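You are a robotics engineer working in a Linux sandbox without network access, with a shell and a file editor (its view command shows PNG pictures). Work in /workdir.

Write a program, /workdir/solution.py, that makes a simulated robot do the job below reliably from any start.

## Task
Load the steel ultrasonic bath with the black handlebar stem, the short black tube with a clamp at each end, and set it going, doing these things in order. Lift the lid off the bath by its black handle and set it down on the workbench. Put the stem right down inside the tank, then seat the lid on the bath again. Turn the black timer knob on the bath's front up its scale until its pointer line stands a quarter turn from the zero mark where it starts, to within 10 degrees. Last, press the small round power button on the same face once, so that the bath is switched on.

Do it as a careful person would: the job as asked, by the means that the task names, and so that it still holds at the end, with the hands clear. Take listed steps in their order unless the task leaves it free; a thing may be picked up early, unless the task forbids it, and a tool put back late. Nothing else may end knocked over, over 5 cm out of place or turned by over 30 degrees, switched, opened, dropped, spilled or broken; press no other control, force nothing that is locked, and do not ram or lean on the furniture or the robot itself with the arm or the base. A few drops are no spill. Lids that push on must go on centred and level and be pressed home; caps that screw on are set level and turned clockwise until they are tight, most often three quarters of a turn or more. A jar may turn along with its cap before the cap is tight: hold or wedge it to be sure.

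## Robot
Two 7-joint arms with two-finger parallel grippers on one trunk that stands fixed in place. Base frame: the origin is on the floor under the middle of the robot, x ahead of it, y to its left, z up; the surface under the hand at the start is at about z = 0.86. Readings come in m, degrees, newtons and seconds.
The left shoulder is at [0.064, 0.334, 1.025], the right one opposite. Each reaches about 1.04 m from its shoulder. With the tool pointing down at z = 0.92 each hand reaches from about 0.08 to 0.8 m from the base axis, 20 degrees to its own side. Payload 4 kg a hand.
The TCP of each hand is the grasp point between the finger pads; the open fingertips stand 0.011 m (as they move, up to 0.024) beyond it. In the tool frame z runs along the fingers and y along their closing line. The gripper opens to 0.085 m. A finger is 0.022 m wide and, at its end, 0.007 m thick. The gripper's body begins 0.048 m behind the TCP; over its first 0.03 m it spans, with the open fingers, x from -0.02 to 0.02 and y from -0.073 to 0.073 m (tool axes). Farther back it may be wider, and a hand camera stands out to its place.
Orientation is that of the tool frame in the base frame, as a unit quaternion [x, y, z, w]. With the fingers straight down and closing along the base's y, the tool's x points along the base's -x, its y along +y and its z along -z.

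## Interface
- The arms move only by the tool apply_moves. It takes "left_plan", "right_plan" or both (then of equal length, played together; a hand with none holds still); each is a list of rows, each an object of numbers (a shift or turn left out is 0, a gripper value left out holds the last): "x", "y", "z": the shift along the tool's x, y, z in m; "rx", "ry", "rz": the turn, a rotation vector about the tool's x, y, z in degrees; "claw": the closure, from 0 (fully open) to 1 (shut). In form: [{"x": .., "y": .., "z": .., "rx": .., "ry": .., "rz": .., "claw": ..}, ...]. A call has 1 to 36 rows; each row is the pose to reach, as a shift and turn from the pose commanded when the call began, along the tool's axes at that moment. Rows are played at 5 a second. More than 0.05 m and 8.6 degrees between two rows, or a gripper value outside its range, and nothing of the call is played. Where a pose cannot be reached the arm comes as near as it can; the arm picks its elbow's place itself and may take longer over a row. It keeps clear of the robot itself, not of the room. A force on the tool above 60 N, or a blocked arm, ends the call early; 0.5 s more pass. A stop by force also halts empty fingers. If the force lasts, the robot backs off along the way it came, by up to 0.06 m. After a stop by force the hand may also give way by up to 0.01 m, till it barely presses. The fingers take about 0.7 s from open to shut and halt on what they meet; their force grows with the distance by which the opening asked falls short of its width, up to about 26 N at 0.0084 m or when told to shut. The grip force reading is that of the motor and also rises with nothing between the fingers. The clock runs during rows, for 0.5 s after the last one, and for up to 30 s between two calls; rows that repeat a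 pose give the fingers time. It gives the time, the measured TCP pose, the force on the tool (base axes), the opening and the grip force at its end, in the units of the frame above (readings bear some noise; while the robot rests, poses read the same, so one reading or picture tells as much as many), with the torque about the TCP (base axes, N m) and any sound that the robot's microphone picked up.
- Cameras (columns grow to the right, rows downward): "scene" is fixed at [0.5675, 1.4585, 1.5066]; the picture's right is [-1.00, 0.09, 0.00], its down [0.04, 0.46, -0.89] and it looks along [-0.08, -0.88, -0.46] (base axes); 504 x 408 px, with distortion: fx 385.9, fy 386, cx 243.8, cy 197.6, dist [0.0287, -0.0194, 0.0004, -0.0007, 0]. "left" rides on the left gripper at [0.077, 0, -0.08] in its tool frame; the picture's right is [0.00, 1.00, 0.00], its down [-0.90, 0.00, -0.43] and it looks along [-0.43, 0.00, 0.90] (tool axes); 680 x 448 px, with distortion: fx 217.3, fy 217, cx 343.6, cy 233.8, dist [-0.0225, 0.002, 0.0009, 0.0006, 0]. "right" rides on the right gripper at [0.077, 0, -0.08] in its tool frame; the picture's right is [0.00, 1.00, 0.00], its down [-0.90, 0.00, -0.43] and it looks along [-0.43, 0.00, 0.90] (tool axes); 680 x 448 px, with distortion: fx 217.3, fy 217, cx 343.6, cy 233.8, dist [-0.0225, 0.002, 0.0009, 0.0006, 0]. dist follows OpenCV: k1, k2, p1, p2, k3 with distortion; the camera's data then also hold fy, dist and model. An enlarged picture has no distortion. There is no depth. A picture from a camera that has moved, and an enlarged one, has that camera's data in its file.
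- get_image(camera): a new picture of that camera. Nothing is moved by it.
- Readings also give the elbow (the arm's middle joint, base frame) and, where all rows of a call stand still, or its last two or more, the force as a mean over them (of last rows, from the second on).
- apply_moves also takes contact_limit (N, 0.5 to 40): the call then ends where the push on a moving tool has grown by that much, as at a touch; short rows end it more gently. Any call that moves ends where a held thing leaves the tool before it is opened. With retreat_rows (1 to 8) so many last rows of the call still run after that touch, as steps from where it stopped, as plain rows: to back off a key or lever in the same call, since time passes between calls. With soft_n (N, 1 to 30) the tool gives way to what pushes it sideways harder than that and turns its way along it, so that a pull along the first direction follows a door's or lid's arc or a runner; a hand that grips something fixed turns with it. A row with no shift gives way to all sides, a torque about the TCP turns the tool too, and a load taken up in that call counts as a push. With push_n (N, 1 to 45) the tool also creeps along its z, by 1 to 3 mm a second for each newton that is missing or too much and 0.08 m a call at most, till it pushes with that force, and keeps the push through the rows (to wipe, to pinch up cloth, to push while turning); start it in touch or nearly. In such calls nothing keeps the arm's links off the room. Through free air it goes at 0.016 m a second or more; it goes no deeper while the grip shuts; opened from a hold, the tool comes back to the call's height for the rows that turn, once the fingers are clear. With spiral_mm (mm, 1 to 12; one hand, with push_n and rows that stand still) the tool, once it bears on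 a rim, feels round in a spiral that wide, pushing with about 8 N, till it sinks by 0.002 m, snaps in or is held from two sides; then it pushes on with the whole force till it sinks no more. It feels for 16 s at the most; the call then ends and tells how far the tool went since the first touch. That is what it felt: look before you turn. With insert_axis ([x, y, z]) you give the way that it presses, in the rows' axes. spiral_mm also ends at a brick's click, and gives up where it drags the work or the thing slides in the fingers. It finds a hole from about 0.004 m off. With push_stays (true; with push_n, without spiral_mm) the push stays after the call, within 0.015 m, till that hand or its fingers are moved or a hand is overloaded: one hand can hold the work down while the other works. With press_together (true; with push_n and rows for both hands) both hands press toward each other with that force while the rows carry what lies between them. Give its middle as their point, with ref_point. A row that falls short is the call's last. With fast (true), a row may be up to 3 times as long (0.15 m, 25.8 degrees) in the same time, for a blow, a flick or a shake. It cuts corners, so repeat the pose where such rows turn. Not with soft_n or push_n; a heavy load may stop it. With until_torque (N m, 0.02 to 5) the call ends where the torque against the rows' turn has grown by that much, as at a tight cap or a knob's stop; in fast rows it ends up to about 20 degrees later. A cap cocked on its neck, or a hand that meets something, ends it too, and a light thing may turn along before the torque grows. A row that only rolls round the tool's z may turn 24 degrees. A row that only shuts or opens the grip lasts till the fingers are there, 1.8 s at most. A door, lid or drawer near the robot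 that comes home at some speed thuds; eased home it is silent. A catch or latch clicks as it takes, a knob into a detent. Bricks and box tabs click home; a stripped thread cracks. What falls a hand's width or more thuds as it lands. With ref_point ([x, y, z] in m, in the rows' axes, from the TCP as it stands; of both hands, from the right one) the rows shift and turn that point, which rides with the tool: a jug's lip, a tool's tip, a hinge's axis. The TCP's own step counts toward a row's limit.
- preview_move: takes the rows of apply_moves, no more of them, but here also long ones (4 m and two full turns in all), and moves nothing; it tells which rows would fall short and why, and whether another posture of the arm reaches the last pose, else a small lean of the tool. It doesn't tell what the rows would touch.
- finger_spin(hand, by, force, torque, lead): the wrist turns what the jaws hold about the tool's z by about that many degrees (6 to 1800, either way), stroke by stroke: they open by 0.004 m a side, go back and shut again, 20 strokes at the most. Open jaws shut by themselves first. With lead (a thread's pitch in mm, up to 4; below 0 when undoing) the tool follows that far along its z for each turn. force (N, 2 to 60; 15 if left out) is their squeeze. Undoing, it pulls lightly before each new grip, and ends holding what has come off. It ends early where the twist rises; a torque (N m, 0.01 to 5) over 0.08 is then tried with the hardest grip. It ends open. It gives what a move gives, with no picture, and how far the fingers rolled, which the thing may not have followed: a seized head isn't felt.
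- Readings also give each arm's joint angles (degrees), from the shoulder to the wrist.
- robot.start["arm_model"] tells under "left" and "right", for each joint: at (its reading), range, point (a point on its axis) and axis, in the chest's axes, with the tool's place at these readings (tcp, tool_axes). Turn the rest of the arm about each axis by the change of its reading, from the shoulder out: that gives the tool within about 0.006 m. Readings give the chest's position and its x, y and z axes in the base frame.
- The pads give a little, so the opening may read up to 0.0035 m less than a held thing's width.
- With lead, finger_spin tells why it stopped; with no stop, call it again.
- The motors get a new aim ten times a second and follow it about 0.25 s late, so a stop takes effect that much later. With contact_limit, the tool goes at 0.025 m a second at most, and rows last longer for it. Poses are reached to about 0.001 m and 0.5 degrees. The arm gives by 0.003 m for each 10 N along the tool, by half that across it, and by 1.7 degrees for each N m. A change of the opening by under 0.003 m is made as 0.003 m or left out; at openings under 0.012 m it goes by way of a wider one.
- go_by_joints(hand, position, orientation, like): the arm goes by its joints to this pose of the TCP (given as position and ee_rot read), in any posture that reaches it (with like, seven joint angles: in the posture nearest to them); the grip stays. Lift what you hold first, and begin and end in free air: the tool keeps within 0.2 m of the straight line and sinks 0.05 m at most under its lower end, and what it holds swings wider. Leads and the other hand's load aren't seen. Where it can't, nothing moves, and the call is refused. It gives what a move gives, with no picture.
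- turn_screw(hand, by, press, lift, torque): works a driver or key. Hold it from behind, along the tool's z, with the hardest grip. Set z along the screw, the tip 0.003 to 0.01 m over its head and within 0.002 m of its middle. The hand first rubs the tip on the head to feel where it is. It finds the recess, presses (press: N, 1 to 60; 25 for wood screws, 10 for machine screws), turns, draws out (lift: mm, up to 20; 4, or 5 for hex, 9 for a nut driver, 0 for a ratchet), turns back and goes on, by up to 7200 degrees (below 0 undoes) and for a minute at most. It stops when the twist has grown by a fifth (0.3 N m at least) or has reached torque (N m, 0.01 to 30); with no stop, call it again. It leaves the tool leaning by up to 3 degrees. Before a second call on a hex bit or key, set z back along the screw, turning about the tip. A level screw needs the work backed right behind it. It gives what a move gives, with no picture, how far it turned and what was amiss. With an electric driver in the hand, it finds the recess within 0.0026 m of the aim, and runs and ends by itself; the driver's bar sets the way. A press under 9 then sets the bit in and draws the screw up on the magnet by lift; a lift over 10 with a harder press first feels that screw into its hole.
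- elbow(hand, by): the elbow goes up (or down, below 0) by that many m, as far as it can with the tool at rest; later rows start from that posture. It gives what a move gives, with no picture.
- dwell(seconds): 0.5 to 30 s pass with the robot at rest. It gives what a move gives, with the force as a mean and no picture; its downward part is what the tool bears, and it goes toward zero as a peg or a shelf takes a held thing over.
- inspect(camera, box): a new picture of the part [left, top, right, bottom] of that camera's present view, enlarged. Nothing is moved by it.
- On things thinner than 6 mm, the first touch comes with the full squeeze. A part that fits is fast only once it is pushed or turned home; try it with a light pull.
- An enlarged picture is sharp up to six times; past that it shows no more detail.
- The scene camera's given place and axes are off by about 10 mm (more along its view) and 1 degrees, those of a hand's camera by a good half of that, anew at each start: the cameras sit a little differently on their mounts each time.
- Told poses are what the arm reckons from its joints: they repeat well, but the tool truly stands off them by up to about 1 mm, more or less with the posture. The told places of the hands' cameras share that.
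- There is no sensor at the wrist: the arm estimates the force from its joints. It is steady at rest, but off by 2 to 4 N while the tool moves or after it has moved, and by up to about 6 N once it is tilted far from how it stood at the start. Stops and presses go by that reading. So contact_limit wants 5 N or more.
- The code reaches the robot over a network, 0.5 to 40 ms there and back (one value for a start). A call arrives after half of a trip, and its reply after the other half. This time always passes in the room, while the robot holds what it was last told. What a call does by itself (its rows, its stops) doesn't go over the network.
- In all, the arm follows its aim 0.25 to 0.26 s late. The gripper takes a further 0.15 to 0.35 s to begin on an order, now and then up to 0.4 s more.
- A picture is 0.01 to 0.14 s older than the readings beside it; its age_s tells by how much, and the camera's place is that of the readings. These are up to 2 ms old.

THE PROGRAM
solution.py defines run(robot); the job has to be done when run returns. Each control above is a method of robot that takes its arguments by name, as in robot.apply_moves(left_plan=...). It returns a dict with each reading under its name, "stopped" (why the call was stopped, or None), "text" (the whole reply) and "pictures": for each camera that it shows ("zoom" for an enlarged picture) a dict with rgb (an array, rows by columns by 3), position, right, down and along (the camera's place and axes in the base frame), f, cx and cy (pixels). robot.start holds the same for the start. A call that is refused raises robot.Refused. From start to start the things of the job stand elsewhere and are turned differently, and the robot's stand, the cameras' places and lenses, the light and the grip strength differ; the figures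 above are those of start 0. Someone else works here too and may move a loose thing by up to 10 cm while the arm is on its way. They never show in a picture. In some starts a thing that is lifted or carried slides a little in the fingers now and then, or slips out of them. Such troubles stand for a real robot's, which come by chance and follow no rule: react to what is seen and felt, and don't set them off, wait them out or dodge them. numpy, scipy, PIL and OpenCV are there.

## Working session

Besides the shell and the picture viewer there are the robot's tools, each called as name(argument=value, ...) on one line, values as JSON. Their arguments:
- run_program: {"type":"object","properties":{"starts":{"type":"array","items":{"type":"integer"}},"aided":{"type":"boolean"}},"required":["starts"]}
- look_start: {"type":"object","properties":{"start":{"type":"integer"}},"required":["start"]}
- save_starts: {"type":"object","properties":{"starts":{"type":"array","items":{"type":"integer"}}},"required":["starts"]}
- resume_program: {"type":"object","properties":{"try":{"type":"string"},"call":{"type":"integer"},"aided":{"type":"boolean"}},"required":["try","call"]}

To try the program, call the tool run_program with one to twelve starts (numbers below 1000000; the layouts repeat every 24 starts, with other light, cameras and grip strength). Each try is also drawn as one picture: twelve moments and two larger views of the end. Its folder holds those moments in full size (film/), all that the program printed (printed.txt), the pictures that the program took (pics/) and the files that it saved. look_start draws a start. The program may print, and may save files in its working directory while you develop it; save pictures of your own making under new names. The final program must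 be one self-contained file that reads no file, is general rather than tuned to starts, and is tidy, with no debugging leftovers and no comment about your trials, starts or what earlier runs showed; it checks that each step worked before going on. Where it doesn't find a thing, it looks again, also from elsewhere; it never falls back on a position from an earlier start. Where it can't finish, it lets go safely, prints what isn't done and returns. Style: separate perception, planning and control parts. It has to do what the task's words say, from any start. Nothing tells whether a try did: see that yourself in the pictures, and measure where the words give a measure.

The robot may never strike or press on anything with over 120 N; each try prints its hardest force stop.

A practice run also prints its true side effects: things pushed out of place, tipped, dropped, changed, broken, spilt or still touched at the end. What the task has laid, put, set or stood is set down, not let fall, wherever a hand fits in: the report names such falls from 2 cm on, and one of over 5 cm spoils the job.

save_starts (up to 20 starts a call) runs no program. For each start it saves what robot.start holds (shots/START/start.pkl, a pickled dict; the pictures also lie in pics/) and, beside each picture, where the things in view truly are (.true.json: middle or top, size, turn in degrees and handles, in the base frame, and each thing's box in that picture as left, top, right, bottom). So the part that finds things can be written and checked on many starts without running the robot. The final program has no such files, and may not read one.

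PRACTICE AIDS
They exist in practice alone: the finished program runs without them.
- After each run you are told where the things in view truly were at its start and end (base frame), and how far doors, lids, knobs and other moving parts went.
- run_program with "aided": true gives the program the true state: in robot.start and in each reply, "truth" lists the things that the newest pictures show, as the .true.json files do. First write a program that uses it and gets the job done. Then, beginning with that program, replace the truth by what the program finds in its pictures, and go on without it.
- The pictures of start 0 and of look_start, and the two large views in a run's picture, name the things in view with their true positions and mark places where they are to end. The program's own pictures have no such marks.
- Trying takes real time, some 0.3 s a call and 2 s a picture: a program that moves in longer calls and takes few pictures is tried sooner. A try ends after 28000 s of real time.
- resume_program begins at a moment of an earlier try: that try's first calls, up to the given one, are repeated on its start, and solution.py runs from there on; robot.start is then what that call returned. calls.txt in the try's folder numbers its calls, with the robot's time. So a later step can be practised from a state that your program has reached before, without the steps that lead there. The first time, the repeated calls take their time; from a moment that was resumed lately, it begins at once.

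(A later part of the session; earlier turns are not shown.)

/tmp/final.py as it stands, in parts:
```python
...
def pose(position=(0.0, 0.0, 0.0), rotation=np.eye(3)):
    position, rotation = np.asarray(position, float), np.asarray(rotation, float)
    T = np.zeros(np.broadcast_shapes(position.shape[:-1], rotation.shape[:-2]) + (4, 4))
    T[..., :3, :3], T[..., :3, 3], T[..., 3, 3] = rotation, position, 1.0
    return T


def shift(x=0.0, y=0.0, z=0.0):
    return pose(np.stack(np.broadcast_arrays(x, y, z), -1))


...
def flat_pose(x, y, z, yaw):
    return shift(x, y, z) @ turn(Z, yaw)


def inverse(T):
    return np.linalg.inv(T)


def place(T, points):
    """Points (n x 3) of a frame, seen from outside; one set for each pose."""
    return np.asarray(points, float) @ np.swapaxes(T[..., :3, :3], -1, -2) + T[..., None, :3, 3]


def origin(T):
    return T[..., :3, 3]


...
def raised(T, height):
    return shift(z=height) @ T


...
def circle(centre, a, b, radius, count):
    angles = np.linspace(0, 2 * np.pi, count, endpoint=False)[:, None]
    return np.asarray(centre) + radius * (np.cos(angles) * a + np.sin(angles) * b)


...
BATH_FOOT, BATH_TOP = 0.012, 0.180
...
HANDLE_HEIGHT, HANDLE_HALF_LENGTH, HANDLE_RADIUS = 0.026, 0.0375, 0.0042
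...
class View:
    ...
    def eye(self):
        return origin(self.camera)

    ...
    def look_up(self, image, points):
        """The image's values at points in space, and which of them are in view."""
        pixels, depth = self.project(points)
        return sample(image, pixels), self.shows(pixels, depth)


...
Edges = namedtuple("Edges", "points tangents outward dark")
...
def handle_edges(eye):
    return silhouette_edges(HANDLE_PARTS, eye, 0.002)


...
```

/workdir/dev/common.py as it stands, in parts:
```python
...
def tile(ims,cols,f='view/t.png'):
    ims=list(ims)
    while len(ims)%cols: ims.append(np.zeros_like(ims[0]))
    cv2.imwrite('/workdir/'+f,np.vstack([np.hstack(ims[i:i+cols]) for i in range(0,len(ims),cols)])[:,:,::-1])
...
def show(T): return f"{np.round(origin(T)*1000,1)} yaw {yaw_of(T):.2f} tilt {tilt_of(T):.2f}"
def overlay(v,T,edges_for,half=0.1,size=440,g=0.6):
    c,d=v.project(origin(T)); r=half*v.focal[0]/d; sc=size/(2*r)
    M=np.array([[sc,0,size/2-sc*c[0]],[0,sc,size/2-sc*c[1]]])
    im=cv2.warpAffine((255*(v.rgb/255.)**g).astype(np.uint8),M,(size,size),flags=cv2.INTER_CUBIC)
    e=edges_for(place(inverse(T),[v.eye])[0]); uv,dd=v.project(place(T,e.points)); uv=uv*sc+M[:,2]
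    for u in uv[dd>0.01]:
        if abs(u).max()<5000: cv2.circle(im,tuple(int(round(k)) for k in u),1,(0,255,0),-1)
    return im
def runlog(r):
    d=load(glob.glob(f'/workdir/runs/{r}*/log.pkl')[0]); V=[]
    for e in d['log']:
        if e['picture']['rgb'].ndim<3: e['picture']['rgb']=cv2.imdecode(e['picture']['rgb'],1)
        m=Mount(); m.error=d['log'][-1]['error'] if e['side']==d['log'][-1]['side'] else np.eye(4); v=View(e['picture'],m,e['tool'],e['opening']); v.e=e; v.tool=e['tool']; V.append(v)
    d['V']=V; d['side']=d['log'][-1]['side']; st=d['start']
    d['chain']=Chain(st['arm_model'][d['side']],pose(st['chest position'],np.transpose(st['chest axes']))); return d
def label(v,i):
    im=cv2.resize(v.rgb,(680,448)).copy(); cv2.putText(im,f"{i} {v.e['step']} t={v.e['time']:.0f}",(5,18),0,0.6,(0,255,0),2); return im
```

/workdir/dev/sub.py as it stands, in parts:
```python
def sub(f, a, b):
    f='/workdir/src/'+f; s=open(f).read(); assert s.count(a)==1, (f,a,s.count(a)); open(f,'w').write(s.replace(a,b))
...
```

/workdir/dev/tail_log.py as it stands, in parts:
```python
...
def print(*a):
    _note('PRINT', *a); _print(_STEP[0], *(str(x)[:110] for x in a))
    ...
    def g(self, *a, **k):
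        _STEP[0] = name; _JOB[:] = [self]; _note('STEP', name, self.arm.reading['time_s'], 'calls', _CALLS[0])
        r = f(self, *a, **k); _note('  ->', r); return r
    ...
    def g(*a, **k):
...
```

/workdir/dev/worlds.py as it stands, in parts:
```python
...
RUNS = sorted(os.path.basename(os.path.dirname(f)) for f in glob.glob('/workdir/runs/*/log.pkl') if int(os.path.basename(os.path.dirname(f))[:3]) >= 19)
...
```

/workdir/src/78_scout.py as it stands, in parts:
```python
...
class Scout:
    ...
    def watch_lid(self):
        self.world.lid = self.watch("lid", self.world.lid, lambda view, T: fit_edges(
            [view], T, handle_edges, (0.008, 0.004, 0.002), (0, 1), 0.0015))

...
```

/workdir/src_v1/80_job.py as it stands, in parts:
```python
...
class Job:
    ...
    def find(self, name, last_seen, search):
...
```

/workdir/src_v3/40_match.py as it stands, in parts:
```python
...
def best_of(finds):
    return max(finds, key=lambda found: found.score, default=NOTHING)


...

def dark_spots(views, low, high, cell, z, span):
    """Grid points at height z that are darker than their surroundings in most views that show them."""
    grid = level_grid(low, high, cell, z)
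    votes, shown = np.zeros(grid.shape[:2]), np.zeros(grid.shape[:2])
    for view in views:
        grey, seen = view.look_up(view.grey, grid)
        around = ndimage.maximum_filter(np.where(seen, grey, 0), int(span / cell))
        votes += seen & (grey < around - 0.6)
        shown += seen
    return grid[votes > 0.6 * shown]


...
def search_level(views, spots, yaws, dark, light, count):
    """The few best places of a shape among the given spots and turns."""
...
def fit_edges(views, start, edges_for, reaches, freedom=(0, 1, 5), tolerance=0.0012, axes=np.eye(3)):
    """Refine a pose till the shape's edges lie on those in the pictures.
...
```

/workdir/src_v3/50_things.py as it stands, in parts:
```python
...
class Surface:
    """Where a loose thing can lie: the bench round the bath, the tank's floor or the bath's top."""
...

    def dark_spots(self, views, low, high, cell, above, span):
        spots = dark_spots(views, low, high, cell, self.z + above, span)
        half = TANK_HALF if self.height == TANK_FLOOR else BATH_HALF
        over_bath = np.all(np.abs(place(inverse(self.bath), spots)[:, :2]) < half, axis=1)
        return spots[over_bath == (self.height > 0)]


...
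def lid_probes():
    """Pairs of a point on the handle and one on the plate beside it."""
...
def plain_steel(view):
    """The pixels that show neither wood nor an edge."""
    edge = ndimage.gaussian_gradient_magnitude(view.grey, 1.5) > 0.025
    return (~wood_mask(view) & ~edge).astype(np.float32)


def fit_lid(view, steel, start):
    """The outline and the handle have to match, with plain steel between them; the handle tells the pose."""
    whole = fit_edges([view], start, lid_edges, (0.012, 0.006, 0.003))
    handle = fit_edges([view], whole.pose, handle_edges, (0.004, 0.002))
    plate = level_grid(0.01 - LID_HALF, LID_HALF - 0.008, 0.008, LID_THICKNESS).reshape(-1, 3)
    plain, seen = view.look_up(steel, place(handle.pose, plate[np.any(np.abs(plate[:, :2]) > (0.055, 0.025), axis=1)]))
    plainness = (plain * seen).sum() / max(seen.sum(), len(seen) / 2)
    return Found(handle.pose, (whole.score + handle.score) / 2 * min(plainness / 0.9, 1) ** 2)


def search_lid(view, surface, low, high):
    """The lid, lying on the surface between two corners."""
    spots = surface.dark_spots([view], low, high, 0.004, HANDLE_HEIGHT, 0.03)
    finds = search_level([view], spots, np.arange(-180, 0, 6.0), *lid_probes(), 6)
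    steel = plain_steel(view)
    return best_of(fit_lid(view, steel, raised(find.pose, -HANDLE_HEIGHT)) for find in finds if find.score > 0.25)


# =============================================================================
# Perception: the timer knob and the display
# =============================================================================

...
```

```bash
cd /workdir/dev && grep NONE /tmp/mc1.txt; cat /tmp/l0.txt /tmp/l1.txt | sort -k3 -n | awk 'NR<=45' | cut -c1-140; echo; cat /tmp/l0.txt /tmp/l1.txt | sort -k5 -n -r | head -5 | cut -c1-140; cat ../src/30_view.py
```

```text
027_start16 [ 367. -137.] -100 0 clutter 12 | stem 0 0 NONE 11s
027_start16 [ 419. -144.] -48 1 clutter 17 | stem 0 0 NONE 9s
019_start3 [ 372. -147.] -171 0 clutter 26 | stem 0 0 NONE 4s
020_start4 13 0.01 other 0.00 z 0.86 | dx  -0.3 w0.34 h0.60 p0.13 | dx  -8.5 w0.29 h0.61 p0.14 | dx  12.0 w0.28 h0.54 p0.12
020_start4 14 0.04 other 0.00 z 0.86 | dx   0.0 w0.30 h0.43 p0.33 | dx -14.7 w0.28 h0.43 p0.35 | dx   8.1 w0.28 h0.41 p0.33
019_start3 14 0.05 other 0.00 z 0.86 | dx   4.6 w0.24 h0.40 p0.36 | dx  -1.9 w0.19 h0.37 p0.37 | dx  10.3 w0.25 h0.38 p0.35
019_start3 23 0.05 other 0.00 z 0.86 | dx   0.1 w0.26 h0.39 p0.35 | dx  -6.0 w0.27 h0.38 p0.36 | dx  16.2 w0.23 h0.43 p0.34
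032_start67 15 0.06 other 0.00 z 0.86 | dx   0.1 w0.35 h0.43 p0.36 | dx -11.1 w0.30 h0.43 p0.36 | dx  10.1 w0.24 h0.46 p0.34
032_start67 36 0.06 other 0.01 z 0.86 | dx  11.2 w0.30 h0.52 p0.40 | dx -12.0 w0.21 h0.43 p0.34 | dx  20.2 w0.35 h0.61 p0.43
019_start3 13 0.07 other 0.02 z 0.86 | dx   0.2 w0.20 h0.41 p0.43 | dx  -0.7 w0.20 h0.41 p0.44 | dx  11.6 w0.23 h0.37 p0.44
019_start3 22 0.07 other 0.02 z 0.86 | dx   0.6 w0.20 h0.35 p0.43 | dx  -8.1 w0.15 h0.43 p0.41 | dx   8.4 w0.24 h0.39 p0.42
032_start67 11 0.51 other 0.24 z 1.04 | dx  -0.1 w0.64 h0.62 p0.83 | dx  -0.1 w0.63 h0.60 p0.83 | dx  -0.1 w0.60 h0.60 p0.83
032_start67 39 0.53 other 0.09 z 1.04 | dx  -0.0 w0.66 h0.64 p0.80 | dx  -0.1 w0.67 h0.67 p0.80 | dx  11.9 w0.60 h0.73 p0.78
032_start67 52 0.54 other 0.21 z 1.04 | dx  -0.0 w0.60 h0.64 p0.85 | dx   0.0 w0.55 h0.65 p0.85 | dx  -0.1 w0.49 h0.65 p0.85
032_start67 12 0.59 other 0.22 z 1.04 | dx   0.0 w0.62 h0.91 p0.79 | dx   0.2 w0.62 h0.91 p0.79 | dx   0.2 w0.62 h0.91 p0.79
019_start9 43 0.62 other 0.04 z 1.04 | dx  -0.0 w0.79 h0.96 p0.77 | dx  -0.0 w0.74 h0.96 p0.77 | dx   0.2 w0.81 h0.96 p0.77
019_start3 27 0.63 other 0.07 z 1.04 | dx   0.0 w0.61 h0.62 p0.96 | dx   0.0 w0.67 h0.61 p0.96 | dx   0.0 w0.66 h0.62 p0.96
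032_start67 53 0.63 other 0.18 z 1.04 | dx  -0.1 w0.71 h0.91 p0.79 | dx   0.0 w0.74 h0.90 p0.79 | dx  -0.0 w0.73 h0.91 p0.79
019_start3 10 0.64 other 0.07 z 1.04 | dx  -0.1 w0.68 h0.63 p0.96 | dx  -0.1 w0.62 h0.63 p0.97 | dx  -0.1 w0.68 h0.65 p0.97
019_start9 10 0.64 other 0.09 z 1.04 | dx   0.0 w0.84 h0.96 p0.76 | dx   0.0 w0.82 h0.96 p0.76 | dx   0.1 w0.82 h0.96 p0.76
032_start67 40 0.64 other 0.05 z 1.04 | dx  -0.0 w0.84 h0.90 p0.77 | dx  -0.0 w0.84 h0.90 p0.77 | dx  13.8 w0.74 h0.74 p0.76
019_start24 20 0.66 other 0.00 z 0.86 | dx  -0.6 w0.70 h0.78 p1.00 | dx  -0.6 w0.68 h0.77 p1.00 | dx  -0.0 w0.54 h0.77 p1.00
027_start43 10 0.70 other 0.22 z 1.04 | dx   0.0 w0.66 h0.64 p0.95 | dx   0.0 w0.67 h0.67 p0.95 | dx   0.0 w0.72 h0.67 p0.95
019_start24 13 0.72 other 0.00 z 0.86 | dx  -0.0 w0.69 h0.80 p1.00 | dx   0.0 w0.65 h0.79 p1.00 | dx   0.5 w0.53 h0.77 p0.99
019_start24 23 0.73 other 0.13 z 1.04 | dx   0.0 w0.57 h0.87 p0.99 | dx  -0.0 w0.67 h0.87 p0.99 | dx  -0.0 w0.56 h0.88 p0.99
027_start22 23 0.73 other 0.13 z 1.04 | dx   0.0 w0.73 h0.96 p0.84 | dx   0.0 w0.74 h0.96 p0.84 | dx   0.0 w0.72 h0.96 p0.84
020_start5 10 0.74 other 0.02 z 1.04 | dx   0.0 w0.72 h0.90 p0.86 | dx  -0.0 w0.72 h0.88 p0.86 | dx  -0.0 w0.72 h0.90 p0.86
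027_start43 32 0.74 other 0.10 z 1.04 | dx   0.0 w0.62 h0.92 p0.90 | dx  -0.0 w0.64 h0.88 p0.90 | dx  -0.0 w0.63 h0.90 p0.90
032_start54 24 0.74 other 0.15 z 1.04 | dx  -0.0 w0.57 h0.91 p1.00 | dx   0.1 w0.59 h0.91 p1.00 | dx   0.0 w0.57 h0.91 p1.00
020_start5 23 0.75 other 0.03 z 1.04 | dx  -0.1 w0.69 h0.91 p0.87 | dx  -0.0 w0.69 h0.91 p0.87 | dx  -0.0 w0.69 h0.92 p0.87
027_start22 10 0.75 other 0.11 z 1.04 | dx   0.0 w0.89 h0.92 p0.81 | dx  -0.0 w0.90 h0.95 p0.81 | dx   0.1 w0.89 h0.93 p0.81
020_start4 10 0.76 other 0.16 z 1.04 | dx   0.0 w0.73 h0.80 p0.99 | dx  -0.0 w0.73 h0.80 p0.99 | dx  -0.0 w0.74 h0.80 p0.99
027_start15 10 0.76 other 0.17 z 1.04 | dx   0.0 w0.61 h0.88 p0.98 | dx   0.1 w0.61 h0.90 p0.98 | dx   0.1 w0.61 h0.90 p0.98
027_start20 27 0.76 other 0.15 z 1.04 | dx  -0.0 w0.60 h0.91 p0.91 | dx   0.0 w0.60 h0.85 p0.91 | dx  -0.0 w0.62 h0.90 p0.91
027_start42 23 0.76 other 0.16 z 1.04 | dx  -0.0 w0.60 h0.93 p0.93 | dx  -0.1 w0.60 h0.93 p0.93 | dx  -0.1 w0.60 h0.93 p0.93
032_start39 11 0.76 other 0.07 z 1.04 | dx  -0.0 w0.70 h0.80 p0.97 | dx   0.0 w0.71 h0.81 p0.97 | dx   0.1 w0.69 h0.86 p0.97
020_start12 10 0.77 other 0.09 z 1.04 | dx   0.0 w0.61 h0.92 p0.97 | dx   0.0 w0.60 h0.93 p0.97 | dx  -0.0 w0.61 h0.93 p0.97
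020_start2 10 0.77 other 0.12 z 1.04 | dx   0.0 w0.69 h0.84 p0.90 | dx   0.1 w0.69 h0.84 p0.90 | dx   0.0 w0.68 h0.86 p0.90
020_start7 32 0.77 other 0.12 z 1.04 | dx  -0.0 w0.54 h0.98 p0.96 | dx  -6.3 w0.54 h0.87 p0.97 | dx   0.1 w0.51 h0.99 p0.96
027_start16 10 0.77 other 0.17 z 1.04 | dx   0.0 w0.65 h0.89 p0.99 | dx  -0.0 w0.64 h0.91 p0.99 | dx  -0.0 w0.65 h0.91 p0.99
027_start23 10 0.77 other 0.11 z 1.04 | dx  -0.0 w0.72 h0.79 p0.97 | dx  -0.0 w0.73 h0.78 p0.97 | dx  -0.1 w0.71 h0.80 p0.97
032_start54 11 0.77 other 0.14 z 1.04 | dx   0.0 w0.66 h0.91 p1.00 | dx  -0.0 w0.64 h0.90 p1.00 | dx  -0.1 w0.63 h0.91 p1.00
019_start24 10 0.78 other 0.13 z 1.04 | dx  -0.0 w0.69 h0.85 p0.99 | dx  -0.1 w0.69 h0.84 p0.99 | dx  -0.1 w0.69 h0.85 p0.99
020_start10 23 0.78 other 0.24 z 1.04 | dx  -0.0 w0.61 h0.94 p0.97 | dx  -0.0 w0.60 h0.94 p0.97 | dx  -0.1 w0.63 h0.94 p0.97
020_start12 24 0.78 other 0.10 z 1.04 | dx  -0.1 w0.65 h0.92 p0.97 | dx  -0.0 w0.65 h0.92 p0.97 | dx  -0.0 w0.65 h0.92 p0.97
027_start30 10 0.78 other 0.04 z 1.04 | dx  -0.0 w0.67 h0.88 p0.98 | dx   0.0 w0.68 h0.88 p0.98 | dx   0.0 w0.67 h0.87 p0.98
020_start10 10 0.79 other 0.13 z 1.04 | dx   0.0 w0.65 h0.93 p0.99 | dx   0.0 w0.65 h0.93 p0.99 | dx   0.0 w0.65 h0.93 p0.99
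020_start11 32 0.79 other 0.24 z 1.04 | dx   0.0 w0.59 h0.98 p0.99 | dx   0.1 w0.56 h0.98 p0.99 | dx  -0.0 w0.58 h0.98 p0.99

027_start13 19 0.81 other 0.40 z 1.04 | dx  -0.0 w0.76 h0.95 p0.88 | dx  -0.1 w0.74 h0.94 p0.88 | dx  -0.0 w0.76 h0.95 p0.88
020_start8 22 0.87 other 0.34 z 0.86 | dx  -0.1 w0.87 h0.86 p0.98 | dx   0.1 w0.87 h0.86 p0.98 | dx   0.0 w0.88 h0.86 p0.98
027_start13 13 0.91 other 0.33 z 1.04 | dx   0.1 w0.85 h0.97 p0.91 | dx   0.0 w0.85 h0.96 p0.91 | dx   0.2 w0.85 h0.97 p0.91
020_start7 13 0.97 other 0.28 z 0.86 | dx   0.1 w0.95 h1.00 p1.00 | dx   0.1 w0.95 h1.00 p1.00 | dx   0.1 w0.95 h1.00 p1.00
032_start47 27 0.85 other 0.27 z 1.04 | dx  -0.1 w0.77 h0.94 p0.98 | dx  -0.1 w0.77 h0.93 p0.98 | dx  -0.1 w0.79 h0.94 p0.98
# =============================================================================
# Perception: pictures
# =============================================================================

class Mount:
    """Where a hand camera truly sits, relative to its told place."""

    def __init__(self):
        self.error = np.eye(4)


class View:
    """One picture of a hand camera, with the means to relate it to space."""

    def __init__(self, picture, mount, tool, opening):
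        self.rgb = np.ascontiguousarray(picture["rgb"])
        u, _, vt = np.linalg.svd(np.column_stack([picture[k] for k in ("right", "down", "along")]))
        self.told = pose(picture["position"], u @ vt)
        self.mount = mount
        self.focal = np.array([picture["f"], picture.get("fy", picture["f"])])
        self.centre = np.array([picture["cx"], picture["cy"]])
        self.distortion = np.array(picture.get("dist", np.zeros(5)), float)
        self.size = np.array(self.rgb.shape[1::-1])
        self.log = np.log(self.rgb.astype(np.float32) + 6.0)
        self.colour = cv2.GaussianBlur(self.log, (0, 0), 0.8)
        self.grey = self.colour.mean(axis=2)
        self.clear = self._clear_of_hand(tool, opening)

    @property
    def camera(self):
        return self.told @ self.mount.error

    @property
    def eye(self):
        return origin(self.camera)

    def _clear_of_hand(self, tool, opening):
        covered = np.zeros(self.grey.shape, np.uint8)
        for part in hand_parts(round(opening, 3))[:11]:
            pixels, depth = self.project(place(tool, part))
            if (depth > 0.01).any():
                hull = cv2.convexHull(np.clip(pixels[depth > 0.01], -4000, 4000).astype(np.int32))
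                cv2.fillConvexPoly(covered, hull, 1)
        reach = int(0.05 * self.focal[0])
        return cv2.distanceTransform(1 - covered, cv2.DIST_L2, 3) > reach

    def project(self, points):
        """Pixels and depths of points."""
        camera = self.camera
        local = (points - origin(camera)) @ camera[:3, :3]
        depth = local[..., 2]
        x, y = (local[..., k] / np.maximum(depth, 1e-3) for k in (0, 1))
        k1, k2, p1, p2, k3 = self.distortion
        r2 = np.minimum(x * x + y * y, 5.0)
        radial = 1 + r2 * (k1 + r2 * (k2 + r2 * k3))
        tangential = x * x + y * y < 5.0
        bent = np.stack([x * radial + tangential * (2 * p1 * x * y + p2 * (r2 + 2 * x * x)),
                         y * radial + tangential * (2 * p2 * x * y + p1 * (r2 + 2 * y * y))], -1)
        return bent * self.focal + self.centre, depth

    def rays(self, pixels):
        """Directions of pixels in the camera's own axes."""
        matrix = np.array([[self.focal[0], 0, self.centre[0]], [0, self.focal[1], self.centre[1]], [0, 0, 1]])
        flat = cv2.undistortPointsIter(np.asarray(pixels, float).reshape(-1, 1, 2), matrix, self.distortion,
                                       None, None, (cv2.TERM_CRITERIA_COUNT, 12, 0))[:, 0]
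        return np.c_[flat, np.ones(len(flat))]

    def shows(self, pixels, depth=1.0):
        """Which pixels lie in the picture and are not covered by the hand."""
        inside = np.all((pixels >= 2) & (pixels <= self.size - 3), axis=-1) & (depth > 0.02)
        index = np.clip(np.rint(pixels), 0, self.size - 1).astype(int)
        return inside & self.clear[index[..., 1], index[..., 0]]

    def look_up(self, image, points):
        """The image's values at points in space, and which of them are in view."""
        pixels, depth = self.project(points)
        return sample(image, pixels), self.shows(pixels, depth)


class Lens:
    """What the camera of the open hand would show from other poses of the tool."""

    def __init__(self, view, tool):
        self.view, self.tool = view, tool
        self.in_tool = origin(inverse(tool) @ view.camera)
        self.depth_in_picture = cv2.distanceTransform(np.pad(view.clear, 1).astype(np.uint8), cv2.DIST_L2, 3)

    def off_centre(self, tools, targets):
        """From 0, where all targets are in the middle of the picture, to 1 and over, where one is at its rim."""
        inside, seen = self.view.look_up(self.depth_in_picture, place(self.tool @ inverse(tools), targets))
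        return 1.1 - (inside * seen).min(-1) / self.depth_in_picture.max()


def sample(image, pixels):
    """Bilinear values of an image at pixels of any array shape."""
    flat = np.clip(pixels, -10, 10000).reshape(-1, 2).astype(np.float32)
    count, width = len(flat), 1024
    flat = np.vstack([flat, np.zeros((width - count % width, 2), np.float32)]).reshape(-1, width, 2)
    values = cv2.remap(image, flat, None, cv2.INTER_LINEAR, borderMode=cv2.BORDER_REPLICATE)
    return values.reshape((-1,) + image.shape[2:])[:count].reshape(pixels.shape[:-1] + image.shape[2:])


def level_grid(low, high, cell, z):
    """Points (nx x ny x 3) of a level grid."""
    xs, ys = (np.arange(a, b, cell) for a, b in zip(low, high))
    return np.stack(np.broadcast_arrays(xs[:, None], ys[None, :], z), -1)
```

```bash
cd /workdir/dev && cat > t_x.py <<'E'
from common import *
ims=[]
for r,ii in (('020_start4',(13,14)),('019_start3',(13,14)),('032_start67',(15,36))):
    d=runlog(r); V=d['V']
    ims+=[label(V[i],i) for i in ii]
tile(ims,2)
E
python t_x.py; grep -h -A4 "picture 1[345] " ../runs/020_start4/notes.txt ../runs/019_start3/notes.txt | cut -c1-120 | head -40; sed -n 1,40p ../src/55_room.py
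```

```text
  picture 13 t=95.6 by views
    search_lid 0.04 [ 455.1 -258.7  859.9] y-17.3 t0.0  
    search_lid 0.00 [0. 0. 0.] y0.0 t0.0  
    way to look: 184 ways, merit -6.1, end [ 410.1  -99.1 1166.5] y-56.8 t165.0 [ 30.   4.  -6.  78.   4.  83. -93.] 
  picture 14 t=100.4 by views
    search_lid 0.00 [741.9 104.  859.9] y-41.7 t0.0  
    search_lid 0.00 [0. 0. 0.] y0.0 t0.0  
    way to look: 200 ways, merit -6.1, end [ 536.4  -28.3 1146.5] y-55.3 t165.0 [ 31.  26.  -5.  49.   5.  91. -90.] 
  picture 15 t=106.9 by views
    search_lid 0.83 [ 501.1 -138.1  859.9] y-108.7 t0.0  
    search_lid 0.00 [0. 0. 0.] y0.0 t0.0  
  -> True
STEP stem_is_in 106.9 calls 58
--
  picture 13 t=94.9 by views
    search_lid 0.07 [691.3 -54.2 860. ] y-116.7 t0.0  
    search_lid 0.02 [ 719.4   21.  1040. ] y-19.1 t0.0  
    way to look: 167 ways, merit -5.7, end [ 461.3    6.9 1163.6] y-28.3 t165.0 [ 44.  19.   5.  59.   0.  87. -67.] 
  picture 14 t=101.0 by views
    search_lid 0.05 [690.  -57.2 860. ] y-119.6 t0.0  
    search_lid 0.00 [0. 0. 0.] y0.0 t0.0  
    way to look: 207 ways, merit -6.8, end [ 521.   -63.4 1143.6] y-38.1 t165.0 [ 36.  20.   8.  57.  -2.  88. -66.] 
  picture 15 t=106.1 by views
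    search_lid 0.90 [569.7  -5.3 860. ] y-106.6 t0.0  
    search_lid 0.06 [ 697.6  -70.7 1040. ] y-107.6 t0.0  
  -> True
STEP stem_is_in 106.1 calls 58
# =============================================================================
# Perception: free space over the bench
# =============================================================================

def wood_mask(view):
    """The pixels that have the colour of the bench's top."""
    red, green, blue = np.moveaxis(view.colour, 2, 0)
    yellowness, redness = green - blue, red - green
    warm = view.clear & (yellowness > 0.22) & (view.grey > np.percentile(view.grey, 95) - 1.0)
    if warm.mean() < 0.02:
        return np.zeros(view.grey.shape, bool)
    wood = ((yellowness > 0.55 * np.median(yellowness[warm])) & (redness > -0.03) & (redness < yellowness + 0.12)
            & (view.grey > np.median(view.grey[warm]) - 1.1))
    return view.clear & (cv2.medianBlur(wood.astype(np.uint8), 3) > 0)


def bench_outline(wood):
    """The pixels that have the bench behind them."""
    count, labels, stats, _ = cv2.connectedComponentsWithStats(wood.astype(np.uint8))
    large = (stats[:, cv2.CC_STAT_AREA] > 0.01 * wood.size) & (np.arange(count) > 0)
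    outline = np.zeros(wood.shape, np.uint8)
    if large.any():
        cv2.fillConvexPoly(outline, cv2.convexHull(cv2.findNonZero(large[labels].astype(np.uint8))), 1)
    return cv2.erode(outline, np.ones((9, 9)))


class Room:
    """What stands on the bench, carved out of a block of cells by every view that sees wood through them."""

    CELL, FINE, HEIGHT = 0.008, 0.002, 0.26

    def __init__(self, bench, low, high):
        self.bench, self.low, self.high = bench, np.array(low), np.array(high)
        heights = bench + np.arange(self.CELL / 2, self.HEIGHT, self.CELL)
        self.cells = np.stack([level_grid(low, high, self.CELL, z) for z in heights], 2).astype(np.float32)
        self.doubts = np.zeros(self.cells.shape[:3], np.int16)  # below zero where the cell is known to be free
        self.top = level_grid(low, high, self.FINE, bench)
        self.slants = np.full((2,) + self.top.shape[:2], 1.2, np.float32)  # of the two steepest looks at the top
        self.clean = np.zeros((2,) + self.top.shape[:2], bool)
```

View /workdir/view/t.png

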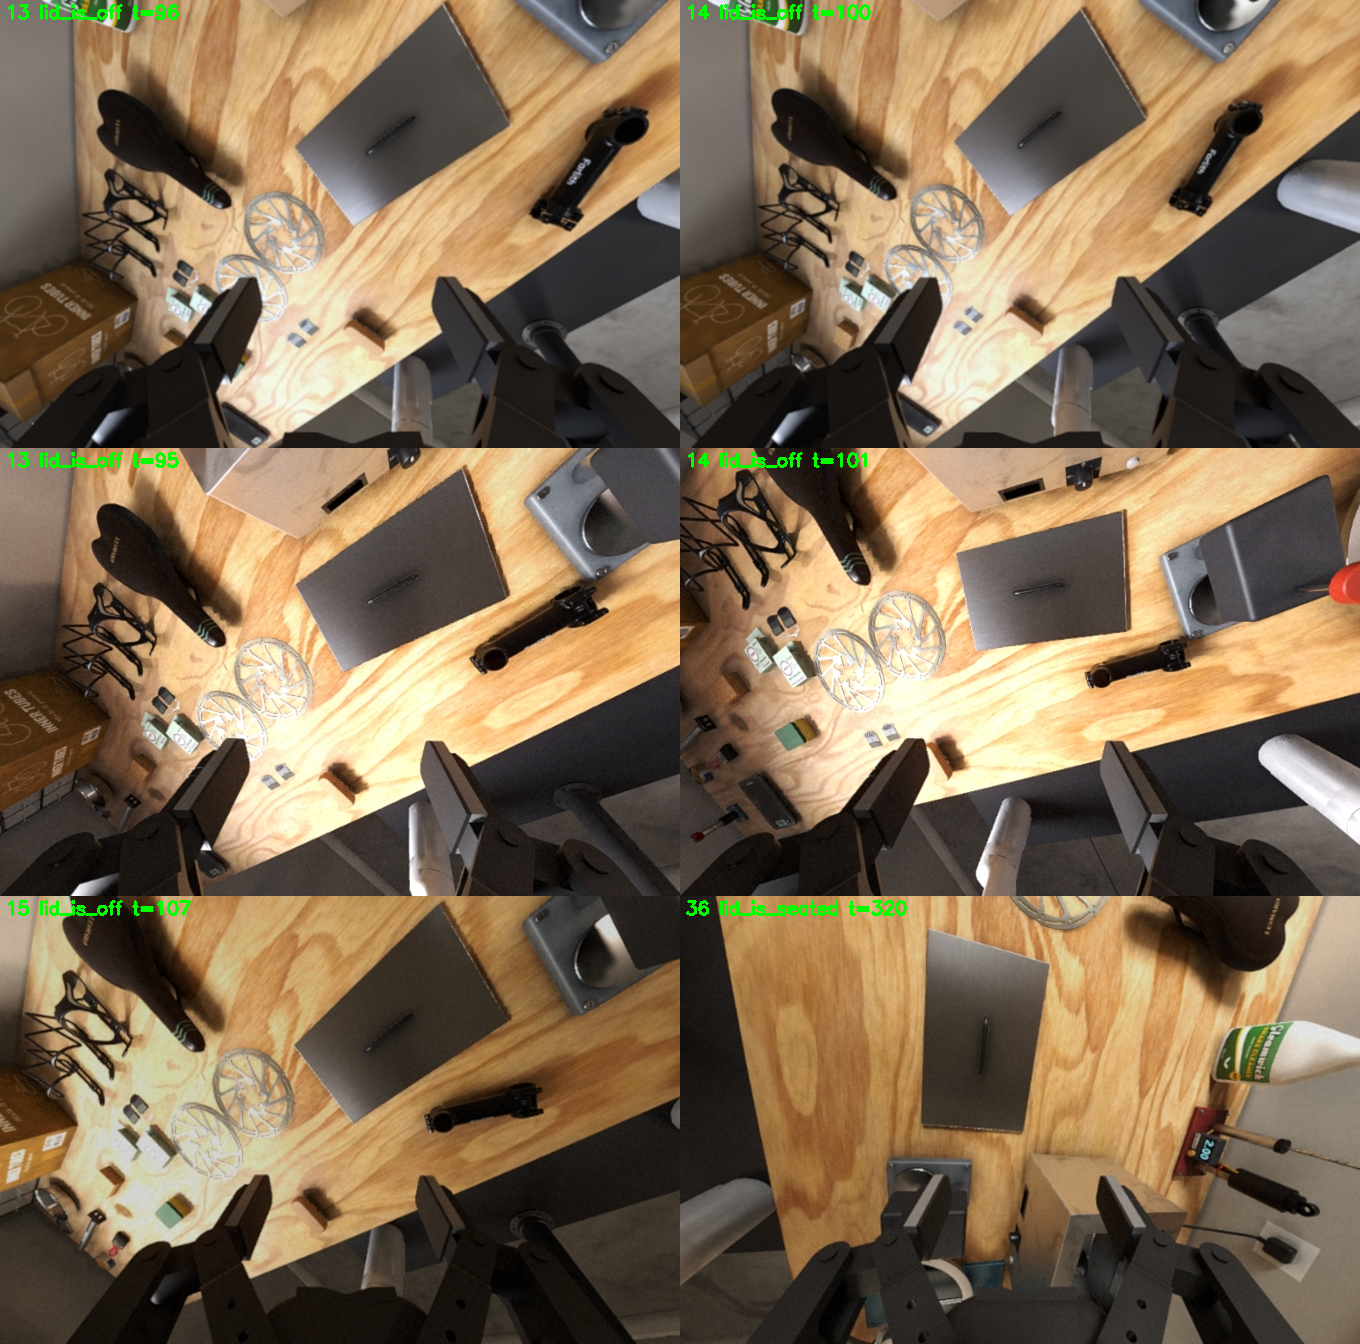

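```bash
cd /workdir/dev && cat sub.py && cp -r ../src ../src_v4 && python - <<'E'
from sub import *
sub('40_match.py','''def dark_spots(views, low, high, cell, z, span):''','''def dark_spots(views, low, high, cell, z, span, contrast=0.6):''')
sub('40_match.py','(grey < around - 0.6)','(grey < around - contrast)')
sub('50_things.py','''    def dark_spots(self, views, low, high, cell, above, span):
        spots = dark_spots(views, low, high, cell, self.z + above, span)''','''    def dark_spots(self, views, low, high, cell, above, span, **options):
        spots = dark_spots(views, low, high, cell, self.z + above, span, **options)''')
sub('50_things.py','''def fit_lid(view, steel, start):
    """The outline and the handle have to match, with plain steel between them; the handle tells the pose."""
    whole = fit_edges([view], start, lid_edges, (0.012, 0.006, 0.003))
    handle = fit_edges([view], whole.pose, handle_edges, (0.004, 0.002))
''','''def fit_handle(view, start, **options):
    """The lid's pose by its handle. A gleam can pass for the handle's end, so fits begin all along it."""
    return best_of(fit_edges([view], start @ shift(x), handle_edges, (0.006, 0.004, 0.002), **options)
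                   for x in (0.0, -0.006, 0.006, -0.013, 0.013))


def fit_lid(view, steel, start):
    """The outline and the handle have to match, with plain steel between them; the handle tells the pose."""
    whole = fit_edges([view], start, lid_edges, (0.012, 0.006, 0.003))
    handle = fit_handle(view, whole.pose)
''')
sub('50_things.py','''    spots = surface.dark_spots([view], low, high, 0.004, HANDLE_HEIGHT, 0.03)
    finds = search_level([view], spots, np.arange(-180, 0, 6.0), *lid_probes(), 6)
    steel = plain_steel(view)
    return best_of(fit_lid(view, steel, raised(find.pose, -HANDLE_HEIGHT)) for find in finds if find.score > 0.25)
''','''    steel = plain_steel(view)
    spots = surface.dark_spots([view], low, high, 0.004, HANDLE_HEIGHT, 0.03, contrast=0.3)
    plain, seen = view.look_up(steel, spots[:, None] + circle(-HANDLE_HEIGHT * Z, X, Y, 0.06, 16))
    spots = spots[(plain * seen).sum(1) > 0.6 * np.maximum(seen.sum(1), 8)]
    finds = search_level([view], spots, np.arange(-180, 0, 6.0), *lid_probes(), 4)
    return best_of(fit_lid(view, steel, raised(find.pose, -HANDLE_HEIGHT)) for find in finds if find.score > 0.12)
''')
sub('78_scout.py','''lambda view, T: fit_edges(
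            [view], T, handle_edges, (0.008, 0.004, 0.002), (0, 1), 0.0015))''','''lambda view, T: fit_handle(
            view, T, freedom=(0, 1), tolerance=0.0015))''')
E
cat > t_lid2.py <<'E'
from common import *
from worlds import RUNS
import sys,re
for r in RUNS[int(sys.argv[1])::2]:
    d=runlog(r); V=d['V']; bath=d['bath']; last=None
    for i,v in enumerate(V):
        if v.e['step'] in ('take_off_lid','seat_lid') and last is not None and v.e['opening']<0.03:
            f=fit_handle(v,last,freedom=(0,1),tolerance=0.0015)
            print(r,i,'close',f"{f.score:.2f}",np.round(1000*origin(inverse(last)@f.pose),1),flush=True); last=None
        if v.e['step'] not in ('lid_is_off','lid_is_seated'): continue
        c=v.eye[:2]; t=time.time()
        fs=[search_lid(v,Surface(bath,h),c-0.3,c+0.3) for h in (0.0,BATH_TOP)]
        f=best_of(fs); last=f.pose
        print(r,i,'far',f"{f.score:.2f} other {min(g.score for g in fs):.2f}",show(inverse(bath)@f.pose),f"{time.time()-t:.1f}s",flush=True)
E
(python t_lid2.py 0 > /tmp/l0.txt &  python t_lid2.py 1 > /tmp/l1.txt; wait); cat /tmp/l0.txt /tmp/l1.txt > /tmp/l.txt; grep far /tmp/l.txt | sort -k4 -n | head -16;echo; grep far /tmp/l.txt | sort -k6 -n -r | head -5; echo; grep close /tmp/l.txt | sort -k4 -n | head -8; grep 032_start67 /tmp/l.txt
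```

```text
def sub(f, a, b):
    f='/workdir/src/'+f; s=open(f).read(); assert s.count(a)==1, (f,a,s.count(a)); open(f,'w').write(s.replace(a,b))
def between_marks(f, a, z, b):
    f='/workdir/src/'+f; s=open(f).read(); i=s.index(a); j=s.index(z,i) if z else len(s); open(f,'w').write(s[:i]+b+s[j:])
032_start67 11 far 0.54 other 0.22 [ 13.4  -1.  180. ] yaw -0.33 tilt 0.00 3.9s
032_start67 52 far 0.55 other 0.22 [ -8.2  -0.8 180. ] yaw 1.51 tilt 0.00 3.1s
032_start67 39 far 0.57 other 0.11 [-16.4  -0.4 180. ] yaw -0.28 tilt 0.00 3.3s
032_start67 12 far 0.60 other 0.20 [  0.3  -1.6 180. ] yaw -0.19 tilt 0.00 3.6s
019_start9 43 far 0.63 other 0.08 [ -1.2  -0.6 180. ] yaw 0.88 tilt 0.00 3.3s
032_start67 53 far 0.63 other 0.20 [ -1.2  -0.5 180. ] yaw 0.02 tilt 0.00 3.3s
019_start3 13 far 0.64 other 0.00 [ -54.4 -212.5    0. ] yaw -2.56 tilt 0.00 1.8s
019_start9 10 far 0.64 other 0.08 [1.0e-01 7.0e-01 1.8e+02] yaw -0.21 tilt 0.00 3.9s
032_start67 40 far 0.64 other 0.21 [-11.8  -0.2 180. ] yaw -0.05 tilt 0.00 3.0s
019_start24 20 far 0.65 other 0.00 [ -88.6 -230.8    0. ] yaw 0.73 tilt 0.00 2.6s
019_start3 22 far 0.68 other 0.00 [ -46.4 -212.7    0. ] yaw -2.94 tilt 0.00 2.4s
019_start3 27 far 0.70 other 0.18 [1.12e+01 1.00e-01 1.80e+02] yaw 1.04 tilt 0.00 4.7s
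019_start24 23 far 0.72 other 0.17 [ -1.4   0.9 180. ] yaw 0.36 tilt 0.00 5.0s
019_start3 10 far 0.72 other 0.13 [  3.4  -1.2 180. ] yaw -0.49 tilt 0.00 4.0s
027_start43 10 far 0.72 other 0.22 [ -6.   -2.6 180. ] yaw 1.86 tilt 0.00 5.1s
019_start24 13 far 0.73 other 0.00 [ -88.4 -231.2    0. ] yaw 0.62 tilt 0.00 2.1s

027_start13 19 far 0.80 other 0.41 [  0.5  22.7 180. ] yaw 3.29 tilt 0.00 4.6s
027_start13 13 far 0.92 other 0.39 [ -0.7   5.3 180. ] yaw 1.03 tilt 0.00 5.4s
032_start38 14 far 0.83 other 0.37 [  2.6  -1.2 180. ] yaw 0.17 tilt 0.00 5.9s
020_start8 22 far 0.86 other 0.36 [  -9.3 -278.3    0. ] yaw -14.82 tilt 0.00 4.5s
032_start38 17 far 0.84 other 0.32 [  3.1  -0.3 180. ] yaw -0.06 tilt 0.00 4.2s

019_start25 21 close 0.00 [-0.  0.  0.]
032_start67 37 close 0.80 [-12.7  -0.1   0. ]
032_start67 34 close 0.81 [ 0.4 -0.6  0. ]
032_start67 23 close 0.83 [-2.1 -0.2  0. ]
032_start67 29 close 0.86 [ 0.7 -0.4  0. ]
027_start43 11 close 0.91 [7.  0.3 0. ]
020_start11 11 close 0.93 [-0.5  0.4  0. ]
027_start43 30 close 0.94 [0.6 1.8 0. ]
032_start67 11 far 0.54 other 0.22 [ 13.4  -1.  180. ] yaw -0.33 tilt 0.00 3.9s
032_start67 12 far 0.60 other 0.20 [  0.3  -1.6 180. ] yaw -0.19 tilt 0.00 3.6s
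032_start67 13 close 1.00 [ 1.9 -0.6  0. ]
032_start67 15 far 0.84 other 0.00 [-301.5 -193.8    0. ] yaw 0.87 tilt 0.00 2.0s
032_start67 22 far 0.84 other 0.00 [-289.7 -193.4    0. ] yaw 0.27 tilt 0.00 1.4s
032_start67 23 close 0.83 [-2.1 -0.2  0. ]
032_start67 28 far 0.91 other 0.00 [-301.3 -193.3    0. ] yaw 0.85 tilt 0.00 1.2s
032_start67 29 close 0.86 [ 0.7 -0.4  0. ]
032_start67 33 far 0.86 other 0.00 [-303.5 -191.2    0. ] yaw 1.47 tilt 0.00 1.4s
032_start67 34 close 0.81 [ 0.4 -0.6  0. ]
032_start67 36 far 0.84 other 0.00 [-289.3 -190.3    0. ] yaw 1.15 tilt 0.00 0.9s
032_start67 37 close 0.80 [-12.7  -0.1   0. ]
032_start67 39 far 0.57 other 0.11 [-16.4  -0.4 180. ] yaw -0.28 tilt 0.00 3.3s
032_start67 40 far 0.64 other 0.21 [-11.8  -0.2 180. ] yaw -0.05 tilt 0.00 3.0s
032_start67 50 close 1.00 [ 0.6 -1.   0. ]
032_start67 52 far 0.55 other 0.22 [ -8.2  -0.8 180. ] yaw 1.51 tilt 0.00 3.1s
032_start67 53 far 0.63 other 0.20 [ -1.2  -0.5 180. ] yaw 0.02 tilt 0.00 3.3s
```

```bash
cd /workdir/dev && cat > t_x.py <<'E'
from common import *
import matplotlib; matplotlib.use('Agg'); import matplotlib.pyplot as plt
cases=[('032_start67',11,(667.5,-296.5,1039.9,-92)),('032_start67',52,(669,-294,1039.9,-92)),('032_start67',39,(667.2,-283.6,1039.9,-92.1)),('032_start67',22,(484.4,12,859.9,-91.4)),('032_start67',23,(484.4,12,859.9,-91.4)),('032_start67',37,(487.5,12,859.9,-90.7)),('019_start3',27,None),('027_start43',10,None)]
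fig,ax=plt.subplots(2,8,figsize=(20,6)); D={}
for k,(r,i,T) in enumerate(cases):
    if r not in D: D[r]=runlog(r)
    d=D[r]; v=d['V'][i]
    P=raised(d['bath'],BATH_TOP) if T is None else flat_pose(T[0]/1000,T[1]/1000,T[2]/1000,T[3])
    P=fit_edges([v],P,handle_edges,(0.004,0.002)).pose
    ax[0,k].imshow(overlay(v,P,lambda e:Edges(*[a[::3] for a in handle_edges(e)]),half=0.06,size=300,g=0.7)); ax[0,k].axis('off')
    xs=np.arange(-0.02,0.0201,0.001); e=handle_edges(place(inverse(P),[v.eye])[0])
    for full in (0.3,0.6):
        S=[];S2=[]
        for x in xs:
            Q=P@shift(x)
            a,_=v.look_up(v.grey,place(Q,e.points-0.002*e.outward)); b,_=v.look_up(v.grey,place(Q,e.points+0.003*e.outward))
            S.append(np.clip(np.abs(b-a)/full,0,1).mean()); S2.append(np.clip((b-a)/full,-1,1).mean())
        ax[1,k].plot(xs*1000,S); ax[1,k].plot(xs*1000,S2,'--')
plt.tight_layout(); plt.savefig('/workdir/view/t.png',dpi=80)
E
python t_x.py 2>&1 | tail -3
```

```text
    import matplotlib; matplotlib.use('Agg'); import matplotlib.pyplot as plt
    ^^^^^^^^^^^^^^^^^
ModuleNotFoundError: No module named 'matplotlib'
```

View /workdir/view/t.png

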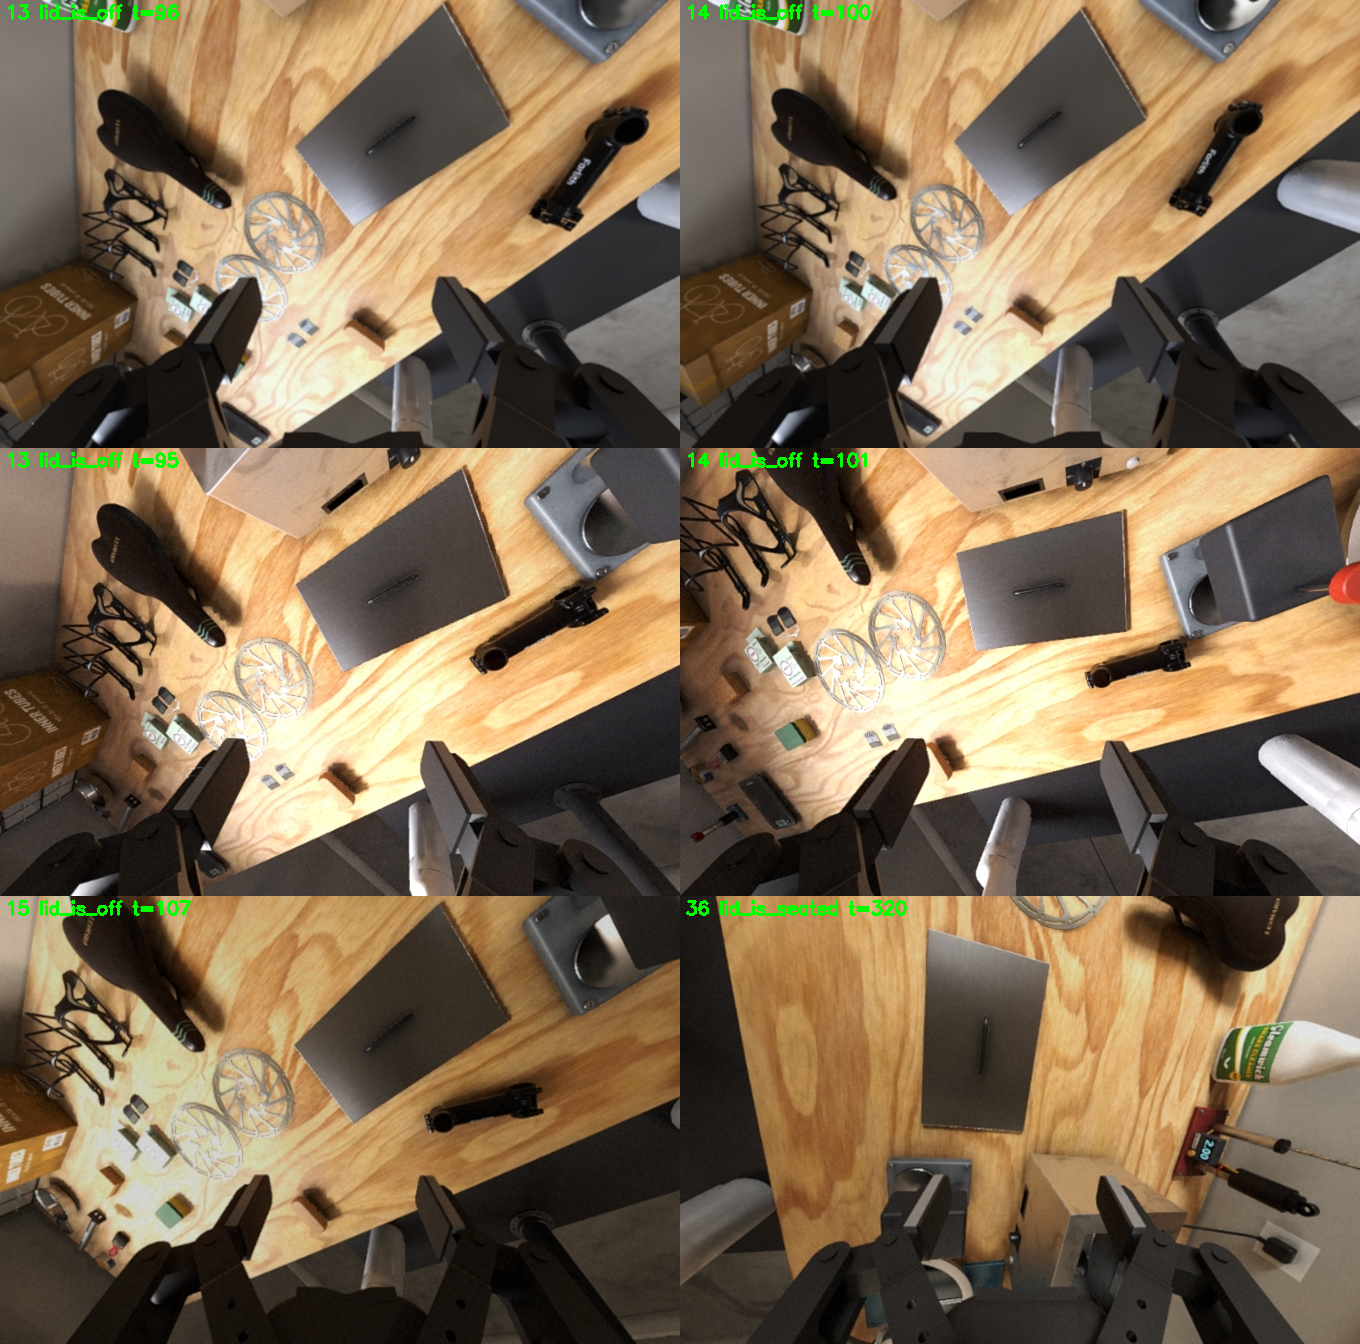

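```bash
cd /workdir/dev && cat > t_x.py <<'E'
from common import *
cases=[('032_start67',11,(667.5,-296.5,1039.9,-92)),('032_start67',52,(669,-294,1039.9,-92)),('032_start67',39,(667.2,-283.6,1039.9,-92.1)),('032_start67',22,(484.4,12,859.9,-91.4)),('032_start67',23,(484.4,12,859.9,-91.4)),('032_start67',37,(487.5,12,859.9,-90.7)),('019_start3',27,None),('027_start43',10,None)]
D={}; A=[];B=[]
for k,(r,i,T) in enumerate(cases):
    if r not in D: D[r]=runlog(r)
    d=D[r]; v=d['V'][i]
    P=raised(d['bath'],BATH_TOP) if T is None else flat_pose(T[0]/1000,T[1]/1000,T[2]/1000,T[3])
    P=fit_edges([v],P,handle_edges,(0.004,0.002)).pose
    A.append(overlay(v,P,lambda e:Edges(*[a[::4] for a in handle_edges(e)]),half=0.06,size=300,g=0.7))
    xs=np.arange(-0.02,0.0201,0.001); e=handle_edges(place(inverse(P),[v.eye])[0])
    im=np.full((300,300,3),255,np.uint8); cv2.line(im,(150,0),(150,300),(200,200,200))
    for full,col in ((0.3,(255,0,0)),(0.6,(0,0,255))):
        S=[];S2=[]
        for x in xs:
            Q=P@shift(x)
            a,_=v.look_up(v.grey,place(Q,e.points-0.002*e.outward)); b,_=v.look_up(v.grey,place(Q,e.points+0.003*e.outward))
            S.append(np.clip(np.abs(b-a)/full,0,1).mean()); S2.append(np.clip((b-a)/full,-1,1).mean())
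        for s,th in ((S,2),(S2,1)):
            cv2.polylines(im,[np.c_[150+xs*7000,300-300*np.array(s)].astype(np.int32)],False,col,th)
    B.append(im)
tile(A[:4]+B[:4]+A[4:]+B[4:],4)
E
python t_x.py 2>&1 | tail -3
```

```text
(no output)
```

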